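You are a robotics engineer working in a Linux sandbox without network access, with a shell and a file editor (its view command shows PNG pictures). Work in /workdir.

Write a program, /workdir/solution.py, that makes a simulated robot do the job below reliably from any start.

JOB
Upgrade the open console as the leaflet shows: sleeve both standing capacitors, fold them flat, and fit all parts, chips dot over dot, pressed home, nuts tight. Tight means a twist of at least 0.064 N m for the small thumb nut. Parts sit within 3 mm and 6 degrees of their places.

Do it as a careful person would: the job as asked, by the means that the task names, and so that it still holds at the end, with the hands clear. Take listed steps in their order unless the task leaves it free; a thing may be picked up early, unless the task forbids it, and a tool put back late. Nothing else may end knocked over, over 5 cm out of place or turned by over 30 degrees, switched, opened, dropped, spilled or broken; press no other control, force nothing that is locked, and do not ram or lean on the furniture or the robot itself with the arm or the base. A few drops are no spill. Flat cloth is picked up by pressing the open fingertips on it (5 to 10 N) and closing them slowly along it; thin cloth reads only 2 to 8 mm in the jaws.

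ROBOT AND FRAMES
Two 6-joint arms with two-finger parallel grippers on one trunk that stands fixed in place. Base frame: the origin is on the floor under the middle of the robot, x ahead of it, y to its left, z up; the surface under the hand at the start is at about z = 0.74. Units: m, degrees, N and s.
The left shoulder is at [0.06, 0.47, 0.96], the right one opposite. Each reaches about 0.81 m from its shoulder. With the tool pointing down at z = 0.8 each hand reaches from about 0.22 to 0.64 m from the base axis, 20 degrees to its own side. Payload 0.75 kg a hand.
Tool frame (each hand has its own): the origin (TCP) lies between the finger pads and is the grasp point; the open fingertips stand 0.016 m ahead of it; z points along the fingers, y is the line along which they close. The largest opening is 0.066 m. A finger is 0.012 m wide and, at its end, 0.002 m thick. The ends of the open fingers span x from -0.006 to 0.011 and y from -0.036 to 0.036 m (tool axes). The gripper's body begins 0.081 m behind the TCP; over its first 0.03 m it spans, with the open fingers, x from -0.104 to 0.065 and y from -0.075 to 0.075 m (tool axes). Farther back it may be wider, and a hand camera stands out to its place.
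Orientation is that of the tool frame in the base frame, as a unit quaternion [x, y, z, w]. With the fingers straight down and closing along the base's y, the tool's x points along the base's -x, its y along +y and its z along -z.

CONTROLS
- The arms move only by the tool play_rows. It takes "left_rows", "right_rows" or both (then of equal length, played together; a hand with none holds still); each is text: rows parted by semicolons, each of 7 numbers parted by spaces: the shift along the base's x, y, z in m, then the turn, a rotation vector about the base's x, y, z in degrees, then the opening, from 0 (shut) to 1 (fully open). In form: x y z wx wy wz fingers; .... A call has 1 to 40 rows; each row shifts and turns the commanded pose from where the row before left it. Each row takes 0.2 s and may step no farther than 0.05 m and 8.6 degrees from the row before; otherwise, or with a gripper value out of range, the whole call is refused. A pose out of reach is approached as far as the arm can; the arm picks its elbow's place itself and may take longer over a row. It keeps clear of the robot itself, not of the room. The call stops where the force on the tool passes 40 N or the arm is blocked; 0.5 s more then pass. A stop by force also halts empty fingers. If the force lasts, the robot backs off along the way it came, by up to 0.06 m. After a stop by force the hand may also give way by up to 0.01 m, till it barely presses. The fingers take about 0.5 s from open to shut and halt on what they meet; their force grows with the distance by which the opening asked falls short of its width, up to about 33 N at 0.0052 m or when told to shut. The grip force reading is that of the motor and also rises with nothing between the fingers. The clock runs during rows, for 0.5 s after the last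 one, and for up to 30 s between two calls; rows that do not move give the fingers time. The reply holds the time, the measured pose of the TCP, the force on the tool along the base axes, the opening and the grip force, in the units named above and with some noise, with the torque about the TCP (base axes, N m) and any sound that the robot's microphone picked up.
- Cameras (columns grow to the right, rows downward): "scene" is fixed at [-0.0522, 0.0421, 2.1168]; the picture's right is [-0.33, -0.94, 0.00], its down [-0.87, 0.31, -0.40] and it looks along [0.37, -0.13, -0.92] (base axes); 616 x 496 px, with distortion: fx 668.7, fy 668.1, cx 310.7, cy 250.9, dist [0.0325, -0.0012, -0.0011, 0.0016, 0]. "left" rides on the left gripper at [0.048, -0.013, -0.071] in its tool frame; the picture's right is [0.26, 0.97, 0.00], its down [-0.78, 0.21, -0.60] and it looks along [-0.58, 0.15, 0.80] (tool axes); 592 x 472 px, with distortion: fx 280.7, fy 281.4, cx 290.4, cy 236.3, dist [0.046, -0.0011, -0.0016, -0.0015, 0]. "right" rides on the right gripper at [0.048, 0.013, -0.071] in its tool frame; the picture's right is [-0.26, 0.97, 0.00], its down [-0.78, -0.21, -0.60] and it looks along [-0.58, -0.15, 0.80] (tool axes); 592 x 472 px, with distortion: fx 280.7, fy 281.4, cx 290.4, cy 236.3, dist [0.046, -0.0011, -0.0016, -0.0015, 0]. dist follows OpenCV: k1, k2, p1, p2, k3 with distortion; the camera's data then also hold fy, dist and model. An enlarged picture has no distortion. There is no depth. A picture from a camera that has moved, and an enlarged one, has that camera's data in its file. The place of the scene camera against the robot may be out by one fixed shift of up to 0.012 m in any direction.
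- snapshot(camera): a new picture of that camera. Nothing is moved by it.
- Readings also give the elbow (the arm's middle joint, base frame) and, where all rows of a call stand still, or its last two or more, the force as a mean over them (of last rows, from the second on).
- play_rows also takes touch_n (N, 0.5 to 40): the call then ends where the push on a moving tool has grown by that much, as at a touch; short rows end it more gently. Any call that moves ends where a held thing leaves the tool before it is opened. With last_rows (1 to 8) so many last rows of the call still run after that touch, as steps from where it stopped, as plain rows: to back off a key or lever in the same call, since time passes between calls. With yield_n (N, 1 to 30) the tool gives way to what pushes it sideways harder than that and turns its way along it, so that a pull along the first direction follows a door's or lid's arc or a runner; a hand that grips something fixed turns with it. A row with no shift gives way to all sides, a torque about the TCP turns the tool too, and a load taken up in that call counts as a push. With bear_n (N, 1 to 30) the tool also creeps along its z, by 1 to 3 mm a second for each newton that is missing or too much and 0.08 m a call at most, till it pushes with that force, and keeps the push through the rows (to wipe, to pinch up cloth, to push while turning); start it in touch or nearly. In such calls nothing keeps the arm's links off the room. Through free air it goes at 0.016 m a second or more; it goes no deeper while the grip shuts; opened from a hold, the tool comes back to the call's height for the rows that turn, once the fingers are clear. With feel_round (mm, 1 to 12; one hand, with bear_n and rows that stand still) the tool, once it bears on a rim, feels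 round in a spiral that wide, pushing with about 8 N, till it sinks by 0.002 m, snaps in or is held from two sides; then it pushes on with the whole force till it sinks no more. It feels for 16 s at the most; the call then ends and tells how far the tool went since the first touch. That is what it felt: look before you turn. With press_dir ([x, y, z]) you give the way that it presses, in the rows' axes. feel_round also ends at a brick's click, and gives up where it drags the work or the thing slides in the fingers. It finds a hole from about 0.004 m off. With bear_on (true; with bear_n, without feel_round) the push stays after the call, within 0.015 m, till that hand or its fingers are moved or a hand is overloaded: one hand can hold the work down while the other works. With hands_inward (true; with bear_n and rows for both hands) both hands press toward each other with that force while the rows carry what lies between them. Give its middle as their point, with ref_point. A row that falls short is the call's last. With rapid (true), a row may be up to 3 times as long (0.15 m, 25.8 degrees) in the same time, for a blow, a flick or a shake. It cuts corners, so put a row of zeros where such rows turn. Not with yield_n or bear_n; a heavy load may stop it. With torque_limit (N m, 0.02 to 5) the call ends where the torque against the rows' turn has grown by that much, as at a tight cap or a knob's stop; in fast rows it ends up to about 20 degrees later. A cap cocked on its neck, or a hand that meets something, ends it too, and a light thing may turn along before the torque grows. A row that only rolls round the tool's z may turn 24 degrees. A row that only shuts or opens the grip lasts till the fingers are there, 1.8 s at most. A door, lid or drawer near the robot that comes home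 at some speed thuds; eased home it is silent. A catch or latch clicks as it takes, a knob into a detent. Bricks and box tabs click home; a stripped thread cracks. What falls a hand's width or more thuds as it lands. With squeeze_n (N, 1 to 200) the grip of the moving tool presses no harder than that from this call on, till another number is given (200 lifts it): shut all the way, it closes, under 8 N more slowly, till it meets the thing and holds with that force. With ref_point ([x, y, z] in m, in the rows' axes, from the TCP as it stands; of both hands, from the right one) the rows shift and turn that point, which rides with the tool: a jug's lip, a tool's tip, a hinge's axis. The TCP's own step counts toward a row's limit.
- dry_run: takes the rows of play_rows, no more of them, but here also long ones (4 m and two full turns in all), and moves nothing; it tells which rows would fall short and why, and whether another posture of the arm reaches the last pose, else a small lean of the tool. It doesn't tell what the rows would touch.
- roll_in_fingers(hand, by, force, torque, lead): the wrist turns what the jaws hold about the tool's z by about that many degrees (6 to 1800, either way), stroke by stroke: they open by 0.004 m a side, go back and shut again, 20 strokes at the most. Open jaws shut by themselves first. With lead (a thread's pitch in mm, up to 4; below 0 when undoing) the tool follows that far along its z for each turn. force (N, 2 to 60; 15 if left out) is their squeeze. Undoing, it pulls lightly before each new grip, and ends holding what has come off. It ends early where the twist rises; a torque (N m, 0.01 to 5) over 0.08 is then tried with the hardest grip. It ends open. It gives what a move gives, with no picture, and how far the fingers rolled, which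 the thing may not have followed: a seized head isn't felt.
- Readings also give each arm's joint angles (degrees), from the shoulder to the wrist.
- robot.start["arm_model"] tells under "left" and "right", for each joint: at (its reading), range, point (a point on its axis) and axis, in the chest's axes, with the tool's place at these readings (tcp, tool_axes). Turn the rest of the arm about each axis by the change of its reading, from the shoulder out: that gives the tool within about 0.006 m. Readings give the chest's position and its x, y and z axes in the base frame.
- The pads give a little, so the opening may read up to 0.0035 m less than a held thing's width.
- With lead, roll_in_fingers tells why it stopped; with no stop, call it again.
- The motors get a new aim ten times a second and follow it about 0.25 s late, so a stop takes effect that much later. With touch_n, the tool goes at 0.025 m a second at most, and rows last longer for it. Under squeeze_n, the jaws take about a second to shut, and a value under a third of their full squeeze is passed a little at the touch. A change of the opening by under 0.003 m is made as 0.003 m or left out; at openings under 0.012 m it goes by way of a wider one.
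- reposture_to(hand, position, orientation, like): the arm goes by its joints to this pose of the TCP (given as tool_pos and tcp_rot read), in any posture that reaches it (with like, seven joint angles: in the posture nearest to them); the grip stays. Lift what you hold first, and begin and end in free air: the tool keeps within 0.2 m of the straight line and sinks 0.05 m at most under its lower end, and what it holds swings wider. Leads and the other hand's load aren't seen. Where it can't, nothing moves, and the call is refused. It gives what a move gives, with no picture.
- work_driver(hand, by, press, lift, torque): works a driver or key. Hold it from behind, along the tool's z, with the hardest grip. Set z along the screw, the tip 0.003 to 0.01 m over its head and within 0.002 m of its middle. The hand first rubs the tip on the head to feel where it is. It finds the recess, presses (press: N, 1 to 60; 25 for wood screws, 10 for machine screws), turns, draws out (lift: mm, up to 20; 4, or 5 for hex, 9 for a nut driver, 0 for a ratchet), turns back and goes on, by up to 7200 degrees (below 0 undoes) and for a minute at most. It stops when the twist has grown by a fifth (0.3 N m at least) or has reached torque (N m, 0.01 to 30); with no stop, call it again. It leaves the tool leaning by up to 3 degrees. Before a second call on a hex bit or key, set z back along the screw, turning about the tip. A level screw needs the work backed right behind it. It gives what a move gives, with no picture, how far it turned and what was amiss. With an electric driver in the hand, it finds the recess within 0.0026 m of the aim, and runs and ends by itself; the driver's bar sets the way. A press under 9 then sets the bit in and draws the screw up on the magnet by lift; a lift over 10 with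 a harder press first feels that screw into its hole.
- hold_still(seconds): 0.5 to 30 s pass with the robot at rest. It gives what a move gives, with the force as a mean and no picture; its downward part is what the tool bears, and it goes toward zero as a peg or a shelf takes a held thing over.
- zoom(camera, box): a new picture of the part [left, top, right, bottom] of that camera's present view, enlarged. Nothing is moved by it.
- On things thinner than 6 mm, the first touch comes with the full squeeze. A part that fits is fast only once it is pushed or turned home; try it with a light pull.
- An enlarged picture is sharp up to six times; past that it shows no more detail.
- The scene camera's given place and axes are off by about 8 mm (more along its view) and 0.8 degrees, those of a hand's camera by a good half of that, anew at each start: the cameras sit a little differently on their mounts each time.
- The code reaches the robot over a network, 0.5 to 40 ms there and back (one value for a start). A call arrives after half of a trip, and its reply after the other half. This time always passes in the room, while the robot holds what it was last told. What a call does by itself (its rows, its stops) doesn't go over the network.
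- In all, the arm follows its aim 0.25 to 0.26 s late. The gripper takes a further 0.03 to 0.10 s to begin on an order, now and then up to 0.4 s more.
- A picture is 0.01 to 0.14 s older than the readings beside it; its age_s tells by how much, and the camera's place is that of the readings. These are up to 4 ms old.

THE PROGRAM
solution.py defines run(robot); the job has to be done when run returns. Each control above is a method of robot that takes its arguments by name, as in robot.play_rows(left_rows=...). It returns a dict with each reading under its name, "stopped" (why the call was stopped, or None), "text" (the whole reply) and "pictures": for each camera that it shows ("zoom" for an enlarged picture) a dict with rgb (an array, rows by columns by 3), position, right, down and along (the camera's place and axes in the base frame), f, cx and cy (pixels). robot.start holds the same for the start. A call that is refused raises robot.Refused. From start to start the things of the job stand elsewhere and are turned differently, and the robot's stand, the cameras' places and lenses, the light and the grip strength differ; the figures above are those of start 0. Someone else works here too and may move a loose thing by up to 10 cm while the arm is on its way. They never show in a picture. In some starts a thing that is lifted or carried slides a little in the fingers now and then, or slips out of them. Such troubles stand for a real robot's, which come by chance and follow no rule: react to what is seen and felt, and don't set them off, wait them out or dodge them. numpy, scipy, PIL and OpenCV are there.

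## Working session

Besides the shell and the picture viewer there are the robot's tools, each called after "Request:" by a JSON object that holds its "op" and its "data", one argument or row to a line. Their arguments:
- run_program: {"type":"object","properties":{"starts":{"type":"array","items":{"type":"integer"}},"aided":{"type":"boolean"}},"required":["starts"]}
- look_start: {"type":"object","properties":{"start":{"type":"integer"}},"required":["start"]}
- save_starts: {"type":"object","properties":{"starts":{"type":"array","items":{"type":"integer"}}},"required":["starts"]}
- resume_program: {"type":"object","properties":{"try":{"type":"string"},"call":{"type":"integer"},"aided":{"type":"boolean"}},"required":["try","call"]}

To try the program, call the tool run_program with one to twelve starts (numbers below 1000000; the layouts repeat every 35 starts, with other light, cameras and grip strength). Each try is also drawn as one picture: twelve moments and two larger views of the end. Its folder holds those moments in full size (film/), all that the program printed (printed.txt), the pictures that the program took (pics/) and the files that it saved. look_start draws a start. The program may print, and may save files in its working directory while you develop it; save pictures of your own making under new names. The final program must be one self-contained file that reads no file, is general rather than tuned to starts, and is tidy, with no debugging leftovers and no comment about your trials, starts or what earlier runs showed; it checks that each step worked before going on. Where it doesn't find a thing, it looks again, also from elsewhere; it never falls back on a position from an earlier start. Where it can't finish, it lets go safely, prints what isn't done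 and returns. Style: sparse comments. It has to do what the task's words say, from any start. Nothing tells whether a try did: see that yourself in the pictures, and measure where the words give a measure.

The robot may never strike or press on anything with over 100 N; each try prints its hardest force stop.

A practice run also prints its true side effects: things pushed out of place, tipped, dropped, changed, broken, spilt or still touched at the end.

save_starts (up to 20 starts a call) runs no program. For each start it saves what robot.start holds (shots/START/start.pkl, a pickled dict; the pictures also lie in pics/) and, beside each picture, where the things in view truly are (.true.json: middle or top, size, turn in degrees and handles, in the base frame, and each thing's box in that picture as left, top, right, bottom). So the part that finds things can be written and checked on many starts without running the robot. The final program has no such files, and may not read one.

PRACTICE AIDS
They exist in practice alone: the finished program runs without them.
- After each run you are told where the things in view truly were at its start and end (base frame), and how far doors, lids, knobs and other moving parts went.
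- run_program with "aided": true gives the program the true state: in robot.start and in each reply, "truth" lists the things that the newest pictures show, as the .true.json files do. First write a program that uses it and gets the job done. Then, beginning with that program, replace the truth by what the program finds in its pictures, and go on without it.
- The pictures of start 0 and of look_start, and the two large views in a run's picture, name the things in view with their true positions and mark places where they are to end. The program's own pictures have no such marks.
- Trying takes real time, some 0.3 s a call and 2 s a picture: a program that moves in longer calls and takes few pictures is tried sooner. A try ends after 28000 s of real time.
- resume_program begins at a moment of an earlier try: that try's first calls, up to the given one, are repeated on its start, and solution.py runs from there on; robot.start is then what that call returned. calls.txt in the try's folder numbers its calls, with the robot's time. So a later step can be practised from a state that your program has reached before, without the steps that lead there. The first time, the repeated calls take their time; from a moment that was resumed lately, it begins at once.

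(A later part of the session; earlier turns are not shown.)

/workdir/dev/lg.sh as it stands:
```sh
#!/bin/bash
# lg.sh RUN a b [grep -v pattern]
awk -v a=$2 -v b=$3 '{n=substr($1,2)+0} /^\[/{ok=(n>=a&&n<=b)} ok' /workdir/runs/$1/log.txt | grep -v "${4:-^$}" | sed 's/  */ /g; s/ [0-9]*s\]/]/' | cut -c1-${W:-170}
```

```bash
cd /workdir; for r in 013_start5 013_start6 013_start7 013_start13 013_start14 013_start8 013_start3 013_start1; do echo == $r; grep -n "stroke\|TROUBLE\|STEP 8\|STEP 9\|STEP 7" runs/$r/log.txt | awk '/STEP 7/{f=1} f{print} /STEP 9/{exit}' | sed 's/  */ /g' | cut -d: -f2- | cut -c1-120; done
```

```text
== 013_start5
[649 1002s] STEP 7 upgrade card True
[683 1052s] TROUBLE stopped in row 3 (right hand): the held thing left the tool; the commanded pose is now the measured 
[699 1081s] stroke 0.0 [ 0.13 -1.91 3.98] 13.9 drift [-5.27 -2.22 0.12]
[707 1096s] stroke 300.0 [-0.36 -1.11 5.11] 14.2 drift [-4.89 -1.67 0.01]
[717 1112s] stroke 600.0 [-0.19 -0.31 6.28] 14.3 drift [-4.08 -1.53 0.1 ]
[725 1126s] stroke 900.0 [-0.22 -0.5 8. ] 14.0 drift [-3.04 -0.67 -0.02]
[733 1139s] stroke 1200.0 [-0.3 -0.46 8.03] 14.0 drift [-3.03 -0.4 -0.02]
[741 1153s] stroke 1500.0 [-0.55 0.64 8.7 ] 13.9 drift [-2.94 -0.19 0.08]
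[750 1168s] stroke 1800.0 [-0.29 -0.19 7.61] 13.7 drift [-2.91 -0.31 -0.11]
[767 1193s] TROUBLE stopped in row 4 (right hand): the held thing left the tool; the commanded pose is now the measured 
[783 1221s] stroke 1800.0 [ 0.17 -0.79 7.05] 13.0 drift [3.45 6.38 0.04]
[789 1229s] STEP 8 thumb nut True
[830 1293s] stroke 0.0 [ 0.6 -1.46 3.89] 13.7 drift [2.13 6.19 0.23]
[838 1307s] stroke 300.0 [ 0.68 -1.88 3.65] 13.7 drift [ 1.15 5.46 -0.09]
[846 1321s] stroke 600.0 [ 0.65 -2.36 3.69] 13.8 drift [0.24 4.7 0.01]
[855 1336s] stroke 900.0 [ 0.19 -1.27 3.57] 13.0 drift [-2.21 3.08 0.11]
[863 1349s] stroke 1200.0 [ 0.68 -2.7 3.97] 13.7 drift [-2.48 1.84 0.1 ]
[872 1364s] stroke 1500.0 [ 0.43 -0.7 5.89] 13.7 drift [-0.15 -0.22 0.36]
[881 1379s] stroke 1800.0 [ 0.44 -1.82 5.35] 13.3 drift [-1.25 -0.81 0.12]
[897 1402s] STEP 9 thumb nut True
== 013_start6
[590 1137s] STEP 7 upgrade card True
[629 1196s] stroke 0.0 [ 0.66 -0.94 3.3 ] 13.7 drift [-0.64 -0.62 -0.06]
[639 1212s] stroke 300.0 [ 0.64 -1.14 2.63] 13.9 drift [-2.79 -1.91 -0.07]
[647 1226s] stroke 600.0 [ 0.8 -1.75 2.94] 13.9 drift [-2.76 -1.74 0.06]
[656 1241s] stroke 900.0 [ 0.36 -0.38 5.26] 13.9 drift [-3.01 -1.61 0.08]
[664 1255s] stroke 1200.0 [ 0.25 -0.68 6.75] 13.9 drift [-2.73 -1.64 -0.15]
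[672 1269s] stroke 1500.0 [0.06 1.06 9.37] 13.7 drift [-2.52 -1.2 -0.23]
[674 1273s] TROUBLE stopped in row 10 (right hand): the held thing left the tool; the commanded pose is now the measured
[689 1296s] stroke 1500.0 [-0.55 0.47 3.5 ] 12.8 drift [-2.38 -1.61 0.1 ]
[691 1301s] TROUBLE stopped in row 16 (right hand): the held thing left the tool; the commanded pose is now the measured
[705 1327s] stroke 1500.0 [ 0.01 -0.36 4.88] 13.9 drift [-3.26 -2.5 -0.11]
[715 1342s] stroke 1800.0 [-0.17 0.42 4.17] 13.4 drift [-3.18 -2.38 -0.11]
[722 1353s] TROUBLE stopped in row 5 (right hand): the held thing left the tool; the commanded pose is now the measured 
[737 1372s] stroke 1800.0 [ 0.3 -1.3 5.31] 13.4 drift [-4.2 -1.76 -0.08]
[749 1389s] STEP 8 thumb nut True
[793 1460s] stroke 0.0 [ 0.09 -1.45 6.55] 13.7 drift [-3.89 -1.25 0.3 ]
[801 1474s] stroke 300.0 [0.03 0.12 4.94] 13.9 drift [-3.29 -1.38 0.11]
[811 1490s] stroke 600.0 [0.12 0.21 3.69] 13.4 drift [-3.58 -1.29 0.11]
[819 1504s] stroke 900.0 [-0.36 0.23 6.33] 13.9 drift [-3.34 -1.58 0.25]
[827 1519s] stroke 1200.0 [-0.01 -0.6 7.14] 13.7 drift [-3.39 -1.49 0.1 ]
[837 1534s] stroke 1500.0 [-0.03 -1.04 8.5 ] 13.7 drift [-2.76 -1.42 -0.04]
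[845 1548s] stroke 1800.0 [ 0.29 -0.42 8.09] 13.2 drift [-3.23 -1.67 -0.07]
[859 1569s] STEP 9 thumb nut True
== 013_start7
[752 1304s] STEP 7 upgrade card True
[796 1371s] stroke 0.0 [-0.17 -2.9 1.48] 13.8 drift [ 0.33 0.71 -0.02]
[804 1386s] stroke 300.0 [-0.01 -2.07 3.4 ] 14.1 drift [-2.5 -2.3 -0.22]
[814 1402s] stroke 600.0 [-0.73 -0.06 4.12] 14.2 drift [-2.71 -1.69 -0.13]
[822 1415s] stroke 900.0 [-0.38 -0.71 5.39] 14.2 drift [-2.75 -1.54 -0.08]
[831 1430s] stroke 1200.0 [-0.13 -1.32 6.36] 14.1 drift [-2.81 -1.36 0.23]
[833 1435s] TROUBLE stopped in row 12 (right hand): the held thing left the tool; the commanded pose is now the measured
[849 1461s] stroke 1200.0 [ 0.55 -3.18 3.31] 13.6 drift [-2.55 1.07 0.07]
[858 1476s] stroke 1500.0 [ 0.26 -2.62 3.13] 14.2 drift [-3.07 0.02 -0.13]
[868 1492s] stroke 1800.0 [-0.77 0.22 6.47] 13.0 drift [-1.9 0.98 -0.06]
[874 1500s] STEP 8 thumb nut True
[885 1520s] TROUBLE stopped in row 4 (right hand): the held thing left the tool; the commanded pose is now the measured 
[934 1598s] stroke 0.0 [0.51 0.17 4.35] 13.8 drift [-1.21 0.2 0.12]
[942 1611s] stroke 300.0 [ 0.12 -1.42 4.44] 13.6 drift [-1.31 -0.32 0.32]
[952 1627s] stroke 600.0 [ 0.12 -0.77 3.68] 13.8 drift [-1.18 -0.74 0.4 ]
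[962 1642s] stroke 900.0 [-0.21 -0.1 8.19] 13.8 drift [-0.2 -0.7 0.23]
[970 1656s] stroke 1200.0 [ 0.09 -0.89 8.03] 13.6 drift [-0.3 -0.63 0.11]
[978 1670s] stroke 1500.0 [ 0.23 -1.77 5.94] 13.8 drift [-1.53 -1.04 0.3 ]
[986 1683s] stroke 1800.0 [0.02 0.02 8.47] 13.3 drift [ 0.25 -0.65 0.28]
[1006 1712s] STEP 9 thumb nut True
== 013_start13
[959 1502s] STEP 7 upgrade card True
[971 1524s] TROUBLE stopped in row 5 (right hand): the held thing left the tool; the commanded pose is now the measured 
[1022 1603s] stroke 0.0 [-0.07 -2.84 1.78] 13.7 drift [-1.74 -0.8 -0.04]
[1030 1617s] stroke 300.0 [ 0.08 -2.34 2.7 ] 14.1 drift [-2.54 0.19 -0.19]
[1038 1631s] stroke 600.0 [ 0.26 -1.39 4.43] 14.4 drift [-2.27 -0.24 0.07]
[1048 1647s] stroke 900.0 [-0.07 -1.38 6.76] 14.1 drift [-1.38 0.07 0.08]
[1056 1661s] stroke 1200.0 [-0.22 -0.19 6.98] 14.1 drift [-1.37 0.07 0.08]
[1066 1676s] stroke 1500.0 [ 0.06 -1.88 6.36] 14.1 drift [-1.38 -0.01 0.01]
[1074 1690s] stroke 1800.0 [-0.09 -0.85 6.93] 13.7 drift [-1.44 0.03 -0.11]
[1087 1709s] STEP 8 thumb nut True
[1093 1726s] TROUBLE the thumb nut does not lie as it seemed to
[1110 1762s] TROUBLE the thumb nut has turned in the fingers
[1124 1784s] TROUBLE the thumb nut does not lie as it seemed to
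[1186 1883s] stroke 0.0 [ 0.61 -2.99 2.6 ] 12.9 drift [4.27 6.53 0.97]
[1194 1896s] stroke 300.0 [ 0.64 -3.16 1.84] 13.7 drift [ 1.04 4.99 -0.18]
[1203 1911s] stroke 600.0 [ 0.51 -2.28 2.76] 13.7 drift [0.18 4.4 0.1 ]
[1213 1927s] stroke 900.0 [ 0.16 -2.16 5.63] 13.7 drift [-1.96 3.16 -0.01]
[1221 1941s] stroke 1200.0 [ 0.43 -2.31 3.28] 13.7 drift [-4.66 1.85 -0.1 ]
[1229 1955s] stroke 1500.0 [ 0.24 -0.93 5.66] 13.7 drift [-2.36 0.73 0.15]
[1237 1968s] stroke 1800.0 [0.19 0.23 7.63] 13.3 drift [-2.43 0.75 0.06]
[1262 2005s] STEP 9 thumb nut True
== 013_start14
[577 857s] STEP 7 upgrade card True
[620 924s] stroke 0.0 [-0.59 -0.98 5.75] 14.3 drift [-0.09 0.18 0.27]
[628 939s] stroke 300.0 [-0.36 -0.73 5.92] 14.3 drift [-0.19 -0.02 0.24]
[636 953s] stroke 600.0 [ 0.04 -2.13 4.33] 14.3 drift [-1.14 -0.14 0.55]
[645 967s] stroke 900.0 [-0.16 -1.24 6.24] 14.3 drift [-1.66 -0.44 0.65]
[653 981s] stroke 1200.0 [-0.32 -2.43 4.41] 14.3 drift [-1.58 -0.68 0.24]
[661 995s] stroke 1500.0 [-0.33 -0.33 6.46] 14.3 drift [-1.52 -0.73 0.44]
[669 1009s] stroke 1800.0 [-0.28 -0.63 6.22] 12.9 drift [-1.88 -0.87 0.3 ]
[675 1017s] STEP 8 thumb nut True
[719 1080s] stroke 0.0 [ 0.06 -1.51 4.33] 13.6 drift [-2.32 -1.32 0.36]
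[729 1096s] stroke 300.0 [0.22 0.04 3.47] 13.6 drift [-0.98 -1.54 0.36]
[738 1111s] stroke 600.0 [ 0.25 -1.44 7.9 ] 13.6 drift [-1.48 -1.78 0.19]
[747 1126s] stroke 900.0 [-0.12 0.08 7.03] 13.6 drift [-0.24 -1.68 0.33]
[755 1139s] stroke 1200.0 [ 0.08 -1.9 5.61] 13.6 drift [-1.17 -1.93 0.23]
[763 1154s] stroke 1500.0 [ 0.03 -0.44 7.13] 13.6 drift [ 0.63 -1.95 0.48]
[771 1167s] stroke 1800.0 [ 0.21 -1.06 5.76] 13.3 drift [-0.44 -1.89 0.3 ]
[794 1201s] STEP 9 thumb nut True
== 013_start8
[571 818s] STEP 7 upgrade card True
[614 889s] stroke 0.0 [ 0.88 -0.95 3.44] 13.5 drift [-0.33 -1.16 -0.19]
[622 903s] stroke 300.0 [ 0.74 -0.63 6.07] 13.9 drift [-2.47 -1.57 -0.4 ]
[632 919s] stroke 600.0 [ 0.68 -0.72 3.26] 13.9 drift [-2.83 -1.6 -0.3 ]
[640 933s] stroke 900.0 [ 0.53 -0.65 6.34] 13.9 drift [-1.51 0.14 -0.21]
[650 950s] stroke 1200.0 [0.14 0.21 6.62] 13.9 drift [-1.69 -0.16 -0.39]
[659 965s] stroke 1500.0 [ 0.81 -1.46 6.83] 13.9 drift [-1.95 -0.09 -0.11]
[668 980s] stroke 1800.0 [ 0.47 -0.64 7.36] 13.2 drift [-3.03 -0.95 -0.34]
[678 994s] STEP 8 thumb nut True
[722 1056s] stroke 0.0 [ 0.81 -3.93 2.66] 13.9 drift [-1.49 -0.56 0.11]
[731 1072s] stroke 300.0 [0.05 0.75 5.99] 13.5 drift [ 0.29 -1.06 0.11]
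[740 1087s] stroke 600.0 [ 0.57 -2.47 6.61] 12.9 drift [-1.54 -1.83 0.19]
[748 1102s] stroke 900.0 [ 0.26 -0.05 6.42] 13.9 drift [ 1.24 -1.21 0.4 ]
[756 1116s] stroke 1200.0 [ 0.49 -0.76 5.64] 13.5 drift [-0.2 -1.46 0.26]
[765 1131s] stroke 1500.0 [ 0.51 -1.81 4.52] 13.9 drift [-0.21 -1.75 0.14]
[773 1146s] stroke 1800.0 [-0.03 0.38 7.09] 13.2 drift [-0.48 -1.18 0.18]
[788 1168s] STEP 9 thumb nut True
== 013_start3
[862 1270s] STEP 7 upgrade card True
[903 1333s] stroke 0.0 [-0.06 -1.61 6.24] 14.3 drift [-1.82 -0.53 -0.2 ]
[911 1346s] stroke 300.0 [-0.47 -0.24 6.53] 14.3 drift [-1.17 0.36 -0.29]
[919 1360s] stroke 600.0 [ 0.03 -2.97 3.27] 14.0 drift [-1.49 0.22 -0.14]
[927 1374s] stroke 900.0 [-0.16 0.48 6.54] 14.3 drift [-0.7 0.15 -0.05]
[935 1388s] stroke 1200.0 [ 0.29 -2.72 3.02] 14.3 drift [-1.02 0.04 0.09]
[944 1404s] stroke 1500.0 [-0.18 -0.8 7.42] 13.8 drift [-2.07 -0.76 -0.01]
[952 1418s] stroke 1800.0 [-0.54 0.75 7.99] 13.5 drift [-2.06 -0.61 -0.05]
[961 1431s] STEP 8 thumb nut True
[1006 1498s] stroke 0.0 [ 0.12 -1.56 1.77] 13.5 drift [ 0.17 -0.6 0.13]
[1015 1513s] stroke 300.0 [-0.14 -1.17 6.12] 13.8 drift [-2.87 -1.47 -0.15]
[1023 1527s] stroke 600.0 [ 0.21 -1.19 5.61] 13.0 drift [-1.12 -1.38 0.04]
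[1031 1542s] stroke 900.0 [ 0.22 -0.93 4.24] 13.8 drift [-1. -1.08 -0.1 ]
[1039 1556s] stroke 1200.0 [ 0.18 -0.01 7.39] 13.5 drift [-0.96 -1.21 -0.18]
[1048 1572s] stroke 1500.0 [-0.08 -0.47 5.97] 13.8 drift [-1.09 -1.29 -0.11]
[1056 1586s] stroke 1800.0 [0.18 0.44 8.73] 13.3 drift [-1.63 -1.24 -0.37]
[1072 1609s] STEP 9 thumb nut True
== 013_start1
[821 1459s] STEP 7 upgrade card True
[863 1526s] stroke 0.0 [-0.38 -1.66 4.79] 14.2 drift [-0.5 -1.33 0.1 ]
[871 1540s] stroke 300.0 [ 0.12 -2.73 1.12] 13.9 drift [-1.45 -1.86 -0.11]
[880 1554s] stroke 600.0 [ 0.79 -3.53 1.18] 13.9 drift [-2. -0.83 0.02]
[888 1568s] stroke 900.0 [ 0.35 -1. 7.15] 13.9 drift [-0.47 0.06 0.02]
[896 1582s] stroke 1200.0 [ 0.04 -0.73 6.34] 13.9 drift [-0.33 -0.04 -0. ]
[904 1596s] stroke 1500.0 [ 0.27 -2.91 1.84] 14.2 drift [-0.78 -0.38 -0.11]
[912 1609s] stroke 1800.0 [ 0.11 -1.01 6.02] 13.6 drift [-2.31 -2.17 0.03]
[919 1619s] STEP 8 thumb nut True
[959 1682s] stroke 0.0 [-0.17 -0.56 4.68] 13.6 drift [-1.31 -2.36 0.14]
[968 1697s] stroke 300.0 [ 0.72 -3.54 1.7 ] 13.6 drift [-1.34 -2.46 0.12]
[978 1712s] stroke 600.0 [-0.2 -0.06 7.3 ] 13.6 drift [ 2.61 -1.15 -0.2 ]
[986 1726s] stroke 900.0 [ 0.63 -3.21 2.54] 13.6 drift [ 2.08 -1.09 0.11]
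[994 1740s] stroke 1200.0 [ 0.4 -2.04 5.75] 13.6 drift [-2.36 -2.96 0.04]
[1002 1753s] stroke 1500.0 [ 0.33 -1.63 5.89] 13.9 drift [-1.06 -2.74 0.06]
[1011 1767s] stroke 1800.0 [ 0.29 -0.67 6.7 ] 13.0 drift [ 1.51 -1.99 0.13]
[1027 1791s] STEP 9 thumb nut True
```

```bash
cd /workdir; W=200 dev/lg.sh 013_start5 741 790 'descend' | head -n 60; W=200 dev/lg.sh 013_start6 664 750 'descend' | head -n 60
```

```text
[741] stroke 1500.0 [-0.55 0.64 8.7 ] 13.9 drift [-2.94 -0.19 0.08]
[746] console 0.59 316.28 [ 0.13 -0.09 -0.19 -0.16 -0.01 -0.1 ]
[750] stroke 1800.0 [-0.29 -0.19 7.61] 13.7 drift [-2.91 -0.31 -0.11]
[751] twist -138.78 0.01 0.78 13.7
[752] twist -126.56 0.04 0.56 13.8
[753] twist -114.78 0.14 0.78 13.8
[754] twist -114.78 0.11 0.78 13.8
[755] twist -103.21 0.13 1.21 13.8
[756] twist -91.07 0.17 1.07 14.0
[757] twist -91.1 0.12 1.1 14.0
[758] twist -78.71 0.09 0.71 14.0
[759] twist -66.78 0.08 0.78 13.3
[760] twist -55.2 0.19 1.2 13.3
[761] twist -55.07 0.2 1.07 13.3
[762] twist -42.99 0.11 0.99 13.5
[763] twist -30.41 -0.01 0.41 12.5
[764] twist -19.15 0.14 1.15 12.3
[765] twist -18.99 0.09 0.99 12.3
[767] TROUBLE stopped in row 4 (right hand): the held thing left the tool; the commanded pose is now the measured one
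[773] console 0.71 1230.28 [ 0. 0. -0.09 -0.15 0.04 0. ]
[776] console 0.63 379.99 [-0.46 0.55 0.07 0.03 -0.08 0.05]
[783] stroke 1800.0 [ 0.17 -0.79 7.05] 13.0 drift [3.45 6.38 0.04]
[784] twist -138.89 0.28 0.89 13.7
[785] twist -138.89 0.2 0.89 13.7
[786] twist -126.81 0.17 0.81 14.0
[787] twist -126.7 0.14 0.7 14.0
[789] STEP 8 thumb nut True
[789] plan thumb nut right final 0.45 0.18 0.17 0.11 tip [-3.4 0. 5.5] z [ 0. 0. -1.] y [0. 1. 0.]
[664] stroke 1200.0 [ 0.25 -0.68 6.75] 13.9 drift [-2.73 -1.64 -0.15]
[669] console 0.71 328.46 [-0.34 0.11 -0.03 -0.16 -0.16 -0.05]
[672] stroke 1500.0 [0.06 1.06 9.37] 13.7 drift [-2.52 -1.2 -0.23]
[674] TROUBLE stopped in row 10 (right hand): the held thing left the tool; the commanded pose is now the measured one
[680] console 0.8 1287.63 [ 0. 0. -0.12 -0.03 0.1 0. ]
[683] console 0.72 372.11 [ 0.36 -0.1 0.2 -0.13 -0.3 -0.01]
[689] stroke 1500.0 [-0.55 0.47 3.5 ] 12.8 drift [-2.38 -1.61 0.1 ]
[691] TROUBLE stopped in row 16 (right hand): the held thing left the tool; the commanded pose is now the measured one
[697] console 0.79 1238.26 [-0. 0. -0.3 -0.21 -0.03 0. ]
[701] console 0.73 385.34 [-0.04 -0.08 -0.04 -0.24 -0.25 0.05]
[705] stroke 1500.0 [ 0.01 -0.36 4.88] 13.9 drift [-3.26 -2.5 -0.11]
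[710] console 0.66 310.5 [ 0.03 -0.08 0.08 -0.24 -0.26 -0.07]
[715] stroke 1800.0 [-0.17 0.42 4.17] 13.4 drift [-3.18 -2.38 -0.11]
[716] twist -138.28 0.02 0.28 13.2
[717] twist -126.47 0.03 0.47 12.6
[718] twist -114.87 0.19 0.87 12.8
[719] twist -114.77 0.21 0.77 12.8
[720] twist -102.59 0.13 0.59 12.6
[722] TROUBLE stopped in row 5 (right hand): the held thing left the tool; the commanded pose is now the measured one
[728] console 0.78 1267.01 [ 0.01 -0.01 -0.18 -0.11 0.11 -0.01]
[731] console 0.71 412.74 [ 0.36 -0.17 0. -0.17 -0.27 0.05]
[737] stroke 1800.0 [ 0.3 -1.3 5.31] 13.4 drift [-4.2 -1.76 -0.08]
[738] twist -138.07 -0.02 0.07 13.0
[739] twist -126.9 0.12 0.9 12.6
[740] twist -115.05 0.22 1.05 13.0
[741] twist -114.95 0.19 0.95 13.0
[742] twist -102.83 0.11 0.83 13.4
[743] twist -89.95 -0.1 -0.05 12.6
[744] twist -78.86 0.15 0.86 12.6
[745] twist -78.58 0.07 0.58 12.6
[746] twist -66.97 0.15 0.97 12.8
[747] twist -66.78 0.12 0.78 12.8
[749] STEP 8 thumb nut True
[749] plan thumb nut right final 0.42 0.14 0.17 0.11 tip [-3.4 0. 5.5] z [ 0. 0. -1.] y [0. 1. 0.]
```

```bash
cd /workdir; cat dev/tr.py; python3 dev/tr.py 013_start15 1560 1610 | cut -c1-200; ls runs/013_start15; grep -i -n "nut\|console" runs/013_start15/printed.txt | tail -n 12 | cut -c1-300
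```

```text
from dv import *
import re
run,a,b=sys.argv[1],int(sys.argv[2]),int(sys.argv[3])
for n,name,kw,r in replies(run):
    if a<=n<=b and name!='zoom':
        h='left' if ('left_rows' in kw or kw.get('hand')=='left') else 'right' if ('right_rows' in kw or kw.get('hand')=='right') else h
        rows=np.array([[float(x) for x in s.split()] for s in kw.get(h+'_rows','0 0 0 0 0 0 -1').split(';')])
        print(n,name[:4],h[0],len(rows),rows[:,:3].sum(0)*1000,round(rows[-1,6]*66,1),'->',apply(toolof(r,h),[3.4,0,16]),'gap',round(r[h+'_finger_gap']*1000,1),r[h+'_gripper_force'],r[h+'_force'],r['stopped'] or '',re.findall(r'^heard: (.*)',r['text'],re.M) or '')
1560 play r 2 [-0.43 -0.36 -0.1 ] 26.0 -> [472.56 -21.83 790.21] gap 26.2 0.1 [-1.4, -2.1, 1.2]  
1561 play r 2 [-0.6  -0.5  -0.13] 26.0 -> [472.67 -21.74 790.11] gap 26.2 0.1 [1.2, 2.8, 1.3]  
1562 play r 2 [-1.74 -1.71 -8.03] 26.0 -> [471.96 -22.63 787.41] gap 26.2 0.0 [2.9, 4.4, 3.8]  
1563 play r 4 [0. 0. 0.] 0.0 -> [471.86 -22.3  787.11] gap 13.8 13.7 [1.0, 3.0, 5.5]  
1564 play r 16 [ 3.15  3.27 13.73] 0.0 -> [468.14 -25.89 790.86] gap 0.0 23.2 [4.0, 3.1, 0.0] stopped in row 10 (right hand): the held thing left the tool; the commanded pose is now the measured one 
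1565 play r 3 [0. 0. 0.] 24.0 -> [468.24 -25.9  790.86] gap 24.0 0.1 [3.4, 3.8, -0.4]  
1566 play r 2 [0. 0. 0.] 28.0 -> [467.52 -26.66 791.06] gap 28.0 0.0 [-9.6, -10.5, -0.7]  
1567 play r 5 [ 0.8   0.49 50.8 ] 28.0 -> [467.27 -28.33 821.25] gap 28.0 0.0 [-1.3, -0.9, -5.8]  
1568 repo r 1 [0. 0. 0.] -66.0 -> [468.1  -27.29 823.75] gap 28.0 0.1 [8.4, 8.7, 1.2]  
1569 play r 12 [  0.93 -36.1  118.09] 66.0 -> [469.02 -57.07 924.71] gap 66.0 0.0 [-1.5, -0.8, -6.7]  
1570 hold r 1 [0. 0. 0.] -66.0 -> [469.32 -56.77 925.61] gap 66.0 0.1 [0.0, 0.2, -5.0]  
1572 play r 39 [  -6.43   37.32 -149.99] 26.0 -> [471.61 -23.38 809.17] gap 26.0 0.2 [2.0, 1.4, 3.9]  
1573 hold r 1 [0. 0. 0.] -66.0 -> [471.41 -23.58 808.67] gap 26.0 0.0 [1.3, 2.2, 3.2]  
1575 play r 2 [  1.29  -0.34 -11.8 ] 26.0 -> [471.7  -22.87 796.57] gap 26.0 0.0 [1.8, 3.6, 4.1]  
1576 play r 2 [ -0.07   0.12 -11.27] 26.0 -> [470.78 -23.48 782.9 ] gap 26.0 0.1 [-2.6, -2.7, 3.0]  
1577 play r 2 [0.42 0.37 0.09] 26.0 -> [470.38 -23.48 781.3 ] gap 26.0 0.0 [-7.9, -9.1, 3.0]  
1578 play r 2 [0.64 0.37 0.13] 26.0 -> [471.35 -22.47 780.55] gap 26.0 0.1 [4.4, 4.7, 1.8]  
1579 play r 2 [ 0.11 -0.14 -0.91] 26.0 -> [471.55 -22.17 780.15] gap 26.0 0.1 [4.3, 4.5, 3.8]  
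1580 play r 4 [0. 0. 0.] 0.0 -> [471.57 -22.13 779.77] gap 13.6 14.3 [2.9, 3.7, 4.0]  
1581 play r 16 [ 3.89  3.39 14.55] 0.0 -> [468.78 -21.67 781.69] gap 13.6 13.4 [-11.6, -12.2, -1.1]  
1582 play r 2 [0. 0. 0.] 26.0 -> [470.28 -19.85 782.15] gap 26.4 0.0 [-0.1, -0.6, 0.0]  
1583 play r 16 [-1.3  -0.16  2.95] 26.0 -> [472.29 -22.84 781.76] gap 26.4 0.1 [2.9, 2.8, -2.9]  
1584 hold r 1 [0. 0. 0.] -66.0 -> [472.09 -22.72 781.96] gap 26.4 0.0 [0.2, 0.6, -2.3]  
1586 play r 2 [-0.86  0.8  12.4 ] 26.0 -> [470.69 -23.92 784.06] gap 26.4 0.1 [13.7, 15.8, -5.2]  
1587 play r 2 [ -4.09  -4.32 -28.19] 26.0 -> [469.43 -24.84 781.03] gap 26.4 0.1 [3.5, 3.4, 1.2]  
1588 play r 4 [0. 0. 0.] 0.0 -> [468.32 -23.5  780.93] gap 14.2 14.9 [-3.9, -5.3, 3.8]  
1589 play r 16 [ 6.13  4.62 14.77] 0.0 -> [473.59 -23.9  786.63] gap 0.0 23.2 [2.2, 3.0, 0.1] stopped in row 16 (right hand): the held thing left the tool; the commanded pose is now the measured one 
1590 play r 3 [0. 0. 0.] 24.0 -> [472.95 -24.96 786.9 ] gap 24.0 0.0 [-8.1, -9.1, -0.6]  
1591 play r 2 [0. 0. 0.] 28.0 -> [473.81 -23.68 786.84] gap 28.0 0.1 [6.9, 8.4, 0.3]  
1592 play r 5 [ 1.68  1.46 50.91] 28.0 -> [472.   -25.33 815.97] gap 28.0 0.0 [-0.1, -1.5, -5.2]  
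1593 repo r 1 [0. 0. 0.] -66.0 -> [472.2  -24.98 816.48] gap 28.0 0.1 [5.5, 5.1, -0.3]  
1594 play r 6 [ -5.84 -31.68 125.31] 66.0 -> [468.26 -54.62 929.12] gap 66.0 0.0 [3.5, 3.3, -4.1]  
1595 hold r 1 [0. 0. 0.] -66.0 -> [468.2  -54.58 930.04] gap 66.0 0.0 [7.7, 7.4, -2.0]  
1597 play r 40 [   2.95   44.07 -121.95] 26.0 -> [476.43 -13.   835.47] gap 26.0 0.0 [-2.2, -4.8, 2.6]  
1598 play r 5 [  0.68   4.33 -27.38] 26.0 -> [477.    -8.73 805.75] gap 26.0 0.1 [-5.1, -8.4, 2.9]  
1599 hold r 1 [0. 0. 0.] -66.0 -> [477.    -8.63 805.45] gap 26.0 0.1 [-5.9, -7.8, 2.2]  
1601 play r 2 [ 1.68 -0.42 -7.86] 26.0 -> [478.69  -6.41 800.63] gap 26.0 0.0 [3.5, 3.9, 2.7]  
1602 play r 2 [ -0.43  -0.75 -12.16] 26.0 -> [477.3   -7.83 787.05] gap 26.0 0.1 [-3.7, -4.4, 2.5]  
1603 play r 2 [ 0.23 -0.07 -2.86] 26.0 -> [476.5   -9.11 781.57] gap 26.0 0.1 [-10.0, -10.7, 2.7]  
1604 play r 4 [0. 0. 0.] 0.0 -> [477.6   -8.13 781.65] gap 13.6 14.1 [-7.6, -10.1, 2.2]  
1605 play r 16 [ 1.79  1.46 14.81] 0.0 -> [465.68   0.57 782.82] gap 0.0 23.0 [2.5, 4.3, 0.1] stopped in row 14 (right hand): the held thing left the tool; the commanded pose is now the measured one 
1606 play r 3 [0. 0. 0.] 24.0 -> [465.47   0.47 782.72] gap 24.0 0.0 [2.8, 4.2, -0.3]  
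1607 play r 2 [0. 0. 0.] 28.0 -> [465.47   0.37 782.72] gap 27.8 0.0 [-1.6, -1.8, -1.2]  
1608 play r 4 [ 1.27  1.18 50.95] 28.0 -> [464.13  -1.54 811.93] gap 28.0 0.1 [0.3, 1.1, -6.8]  
1609 repo r 1 [0. 0. 0.] -66.0 -> [464.36  -0.76 812.66] gap 28.0 0.0 [4.0, 5.0, -1.1]  
1610 play r 10 [  9.02 -43.71 129.87] 66.0 -> [475.12 -40.63 925.02] gap 66.0 0.1 [1.7, 3.0, -4.6]  
calls.txt
dbg
film
film.png
log.txt
pics
printed.txt
replies.pkl
solution.py
views.pkl
1:Not done: fit the thumb nut, fit the thumb nut, fit the graphics chip
```

```bash
cd /workdir; cat dev/dv.py | head -n 60; cat dev/aid.py | head -n 40; cat dev/spy.py
```

```text
import sys; sys.path[:0]=['/workdir/src','/workdir/dev','/workdir']
from b_shape import *
import pickle
from mont import mont
def load(run): return pickle.load(open(f'/workdir/runs/{run}/rec.pkl','rb'))
def camera_of(p):
    u,_,v=np.linalg.svd(np.array([p['right'],p['down'],p['along']]).T)
    return pose(u@v,np.array(p['position'])*1000)
def truthB(tr):
    t=[t for t in tr if t['name']=='open console'][0]
    return pose(rot(EZ,t['yaw']*DEG),[t['centre'][0]*1000,t['centre'][1]*1000,745])
def draw(view,shape,M,label=None,im=None,col=(0,255,255),scale=1):
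    if im is None:
        im=np.ascontiguousarray(view.rgb[...,::-1]).copy()
        if scale!=1: im=cv2.resize(im,None,fx=scale,fy=scale,interpolation=cv2.INTER_CUBIC)
    L=inv(view.camera)@M
    P=shape.edges(inv(L)[:3,3])[0]
    for u in view.pixel(apply(L,P)):
        if np.abs(u).max()<3000: cv2.circle(im,tuple((((u+.5)*scale-.5)*16).astype(int)),12,col,-1,cv2.LINE_AA,4)
    if label is not None: cv2.putText(im,str(label),(4,16),0,0.55,(0,255,255),2)
    return im
from scipy.spatial.transform import Rotation as Ro
def toolof(r,h): return pose(Ro.from_quat(r[h+'_tcp_rot']).as_matrix(),np.array(r[h+'_tool_pos'])*1000)
np.set_printoptions(precision=2,suppress=True,linewidth=170)
def stream(path):
    out=[];f=open(path,'rb')
    while True:
        try: out.append(pickle.load(f))
        except EOFError: return out
def replies(run): return stream(f'/workdir/runs/{run}/replies.pkl')
def views(run): return stream(f'/workdir/runs/{run}/views.pkl')
import glob,functools,os
@functools.lru_cache(None)
def picfiles(run):
    calls=[int(l.split()[0]) for l in open(f'/workdir/runs/{run}/calls.txt') if l.split()[-1]=='zoom']
    files=sorted(glob.glob(f'/workdir/runs/{run}/pics/*_zoom.png'),key=lambda f:int(os.path.basename(f).split('_')[0]))
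    return dict(zip(calls,files))
def view_of(run,d):
    from c_hand import block_fingers
    rgb=cv2.imread(picfiles(run)[d['n']])[...,::-1]
    v=View(dict(rgb=np.ascontiguousarray(rgb),f=d['f'],cx=d['cx'],cy=d['cy']),d['cam']);block_fingers(v,d['mount'],d['gap']);v.n=d['n'];return v
import sys; sys.path[:0]=['/workdir/dev','/workdir/src']
from h_plan import *
import json,pickle
NAMES={'shrink sleeve':SLEEVE,'boot chip':BOOT,'static memory chip':MEMORY,'nylon spacer':SPACER,'upgrade card':CARD,'small thumb nut':NUT,'graphics chip':GRAPHICS,'modulator lid':LID,'heat sink':SINK,'jack block':JACK,'cartridge guide':GUIDE}
def guesses(t):
    k=NAMES[t['name']];c=np.array(t['centre'])*1000;tl=t['tilt']*DEG
    Rs=[rot(EZ,t['yaw']*DEG)] if tl==0 else [rot(EZ,(t['yaw']+d)*DEG)@rot(ax,s*tl) for d in(0,90,180,270) for ax in(EX,EY) for s in(-1,1)]
    return [pose(R,c-R@k.middle) for R in Rs]
def offline(s,drag=(0,0)):
    class R: start=pickle.load(open(f'/workdir/shots/{s}/start.pkl','rb'))
    b=Eyes(R);T={}
    for c in('scene','left','right'):
        for t in json.load(open(f'/workdir/shots/{s}/pics/000_{c}.true.json'))['things']: T[t['name'],tuple(t['centre'])]=t
    for t in T.values():
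        if t['name'] in NAMES:
            k=NAMES[t['name']];G=guesses(t)
            if k is JACK and t['tilt']: G=[M for M in G if (M[2,0]>.9 if t['tilt']==90 else M[2,0]<-.3)] or G
            elif t['tilt']==90 and k is not SLEEVE: G=[M for M in G if abs(M[2,1])>.9]
            b.loose.append(Part(k,G[0]));b.loose[-1].t=t
            if k is LID: b.tray=shift(*(np.array(t['centre'][:2])*1000-[65,295]),FLOOR)
        elif 'console' in t['name']: b.console=pose(rot(EZ,t['yaw']*DEG),np.r_[np.array(t['centre'][:2])*1000+drag,FLOOR])
    b.surveyed=True;b.mat=b.tray
    return b
import pickle,time,os,numpy as np,cv2
class Spy:
    """counts calls, gathers truth, logs replies"""
    def __init__(s,robot):
        s._r=robot;s.start=robot.start;s.Refused=robot.Refused;s.n=0;s.truth=[];s.t=0
        s.f=open('replies.pkl','wb');s._keep('start',{},robot.start)
    def _keep(s,name,kw,r):
        for t in r.get('truth') or []:
            s.truth=[o for o in s.truth if o['name']!=t['name'] or (np.linalg.norm(np.subtract(o['centre'],t['centre']))>0.008 and any(k in t['name'] for k in('sleeve','spacer','nut','static','capac')))]+[t]
        s.t=r.get('t',s.t)
        d={k:v for k,v in r.items() if k!='pictures'};d['pictures']={c:{k:v for k,v in p.items() if k!='rgb'} for c,p in (r.get('pictures') or {}).items()}
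        pickle.dump((s.n,name,kw,d),s.f);s.f.flush()
    def __getattr__(s,name):
        def call(**kw):
            s.n+=1
            r=getattr(s._r,name)(**kw);s._keep(name,kw,r);return r
        return call
S=None
def start(robot):
    global S,F,V
    S=Spy(robot);F=open('log.txt','w');V=open('views.pkl','wb');np.set_printoptions(precision=2,suppress=True,linewidth=200);return S
def log(*a):
    if S is None: print(*a);return
    print(f'[{S.n} {S.t:.0f}s]',*[round(float(x),2) if isinstance(x,(float,np.floating)) else x for x in a],file=F,flush=True)
def keep(view,arm,**kw):
    if S is None: return
    view.n=S.n
    pickle.dump(dict(n=S.n,side=arm.side,cam=view.camera,mount=arm.mount,gap=arm.gap,f=view.f,cx=view.middle[0],cy=view.middle[1],**kw),V);V.flush()
def state(tag,**kw):
    if S is not None: pickle.dump(dict(n=S.n,tag=tag,**kw),V);V.flush()
def show(view,tag,*items):
    if S is None: return
    from a_base import inv,apply
    im=np.ascontiguousarray((255*(view.rgb[...,::-1]/255.)**.75).astype(np.uint8))
    for (shape,M),col in zip(items,[(0,255,255),(255,0,255),(0,0,255)]+[(255,255,0)]*50):
        L=inv(view.camera)@M
        for u in view.pixel(apply(L,shape.edges(inv(L)[:3,3])[0])):
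            if np.abs(u).max()<3000: cv2.circle(im,tuple((u*16).astype(int)),14,col,-1,cv2.LINE_AA,4)
    cv2.putText(im,f'{getattr(view,"n",S.n)} {tag}',(4,16),0,0.55,(0,255,255),2)
    os.makedirs('dbg',exist_ok=True);cv2.imwrite(f'dbg/{getattr(view,"n",S.n):04d}_{tag.split()[0]}.jpg',im,[1,85])
def crash():
    import traceback;log('CRASH',traceback.format_exc())
def cpu():
    import resource;return f'cpu {time.process_time():.0f} s, {resource.getrusage(0).ru_maxrss//1024} MB'
```

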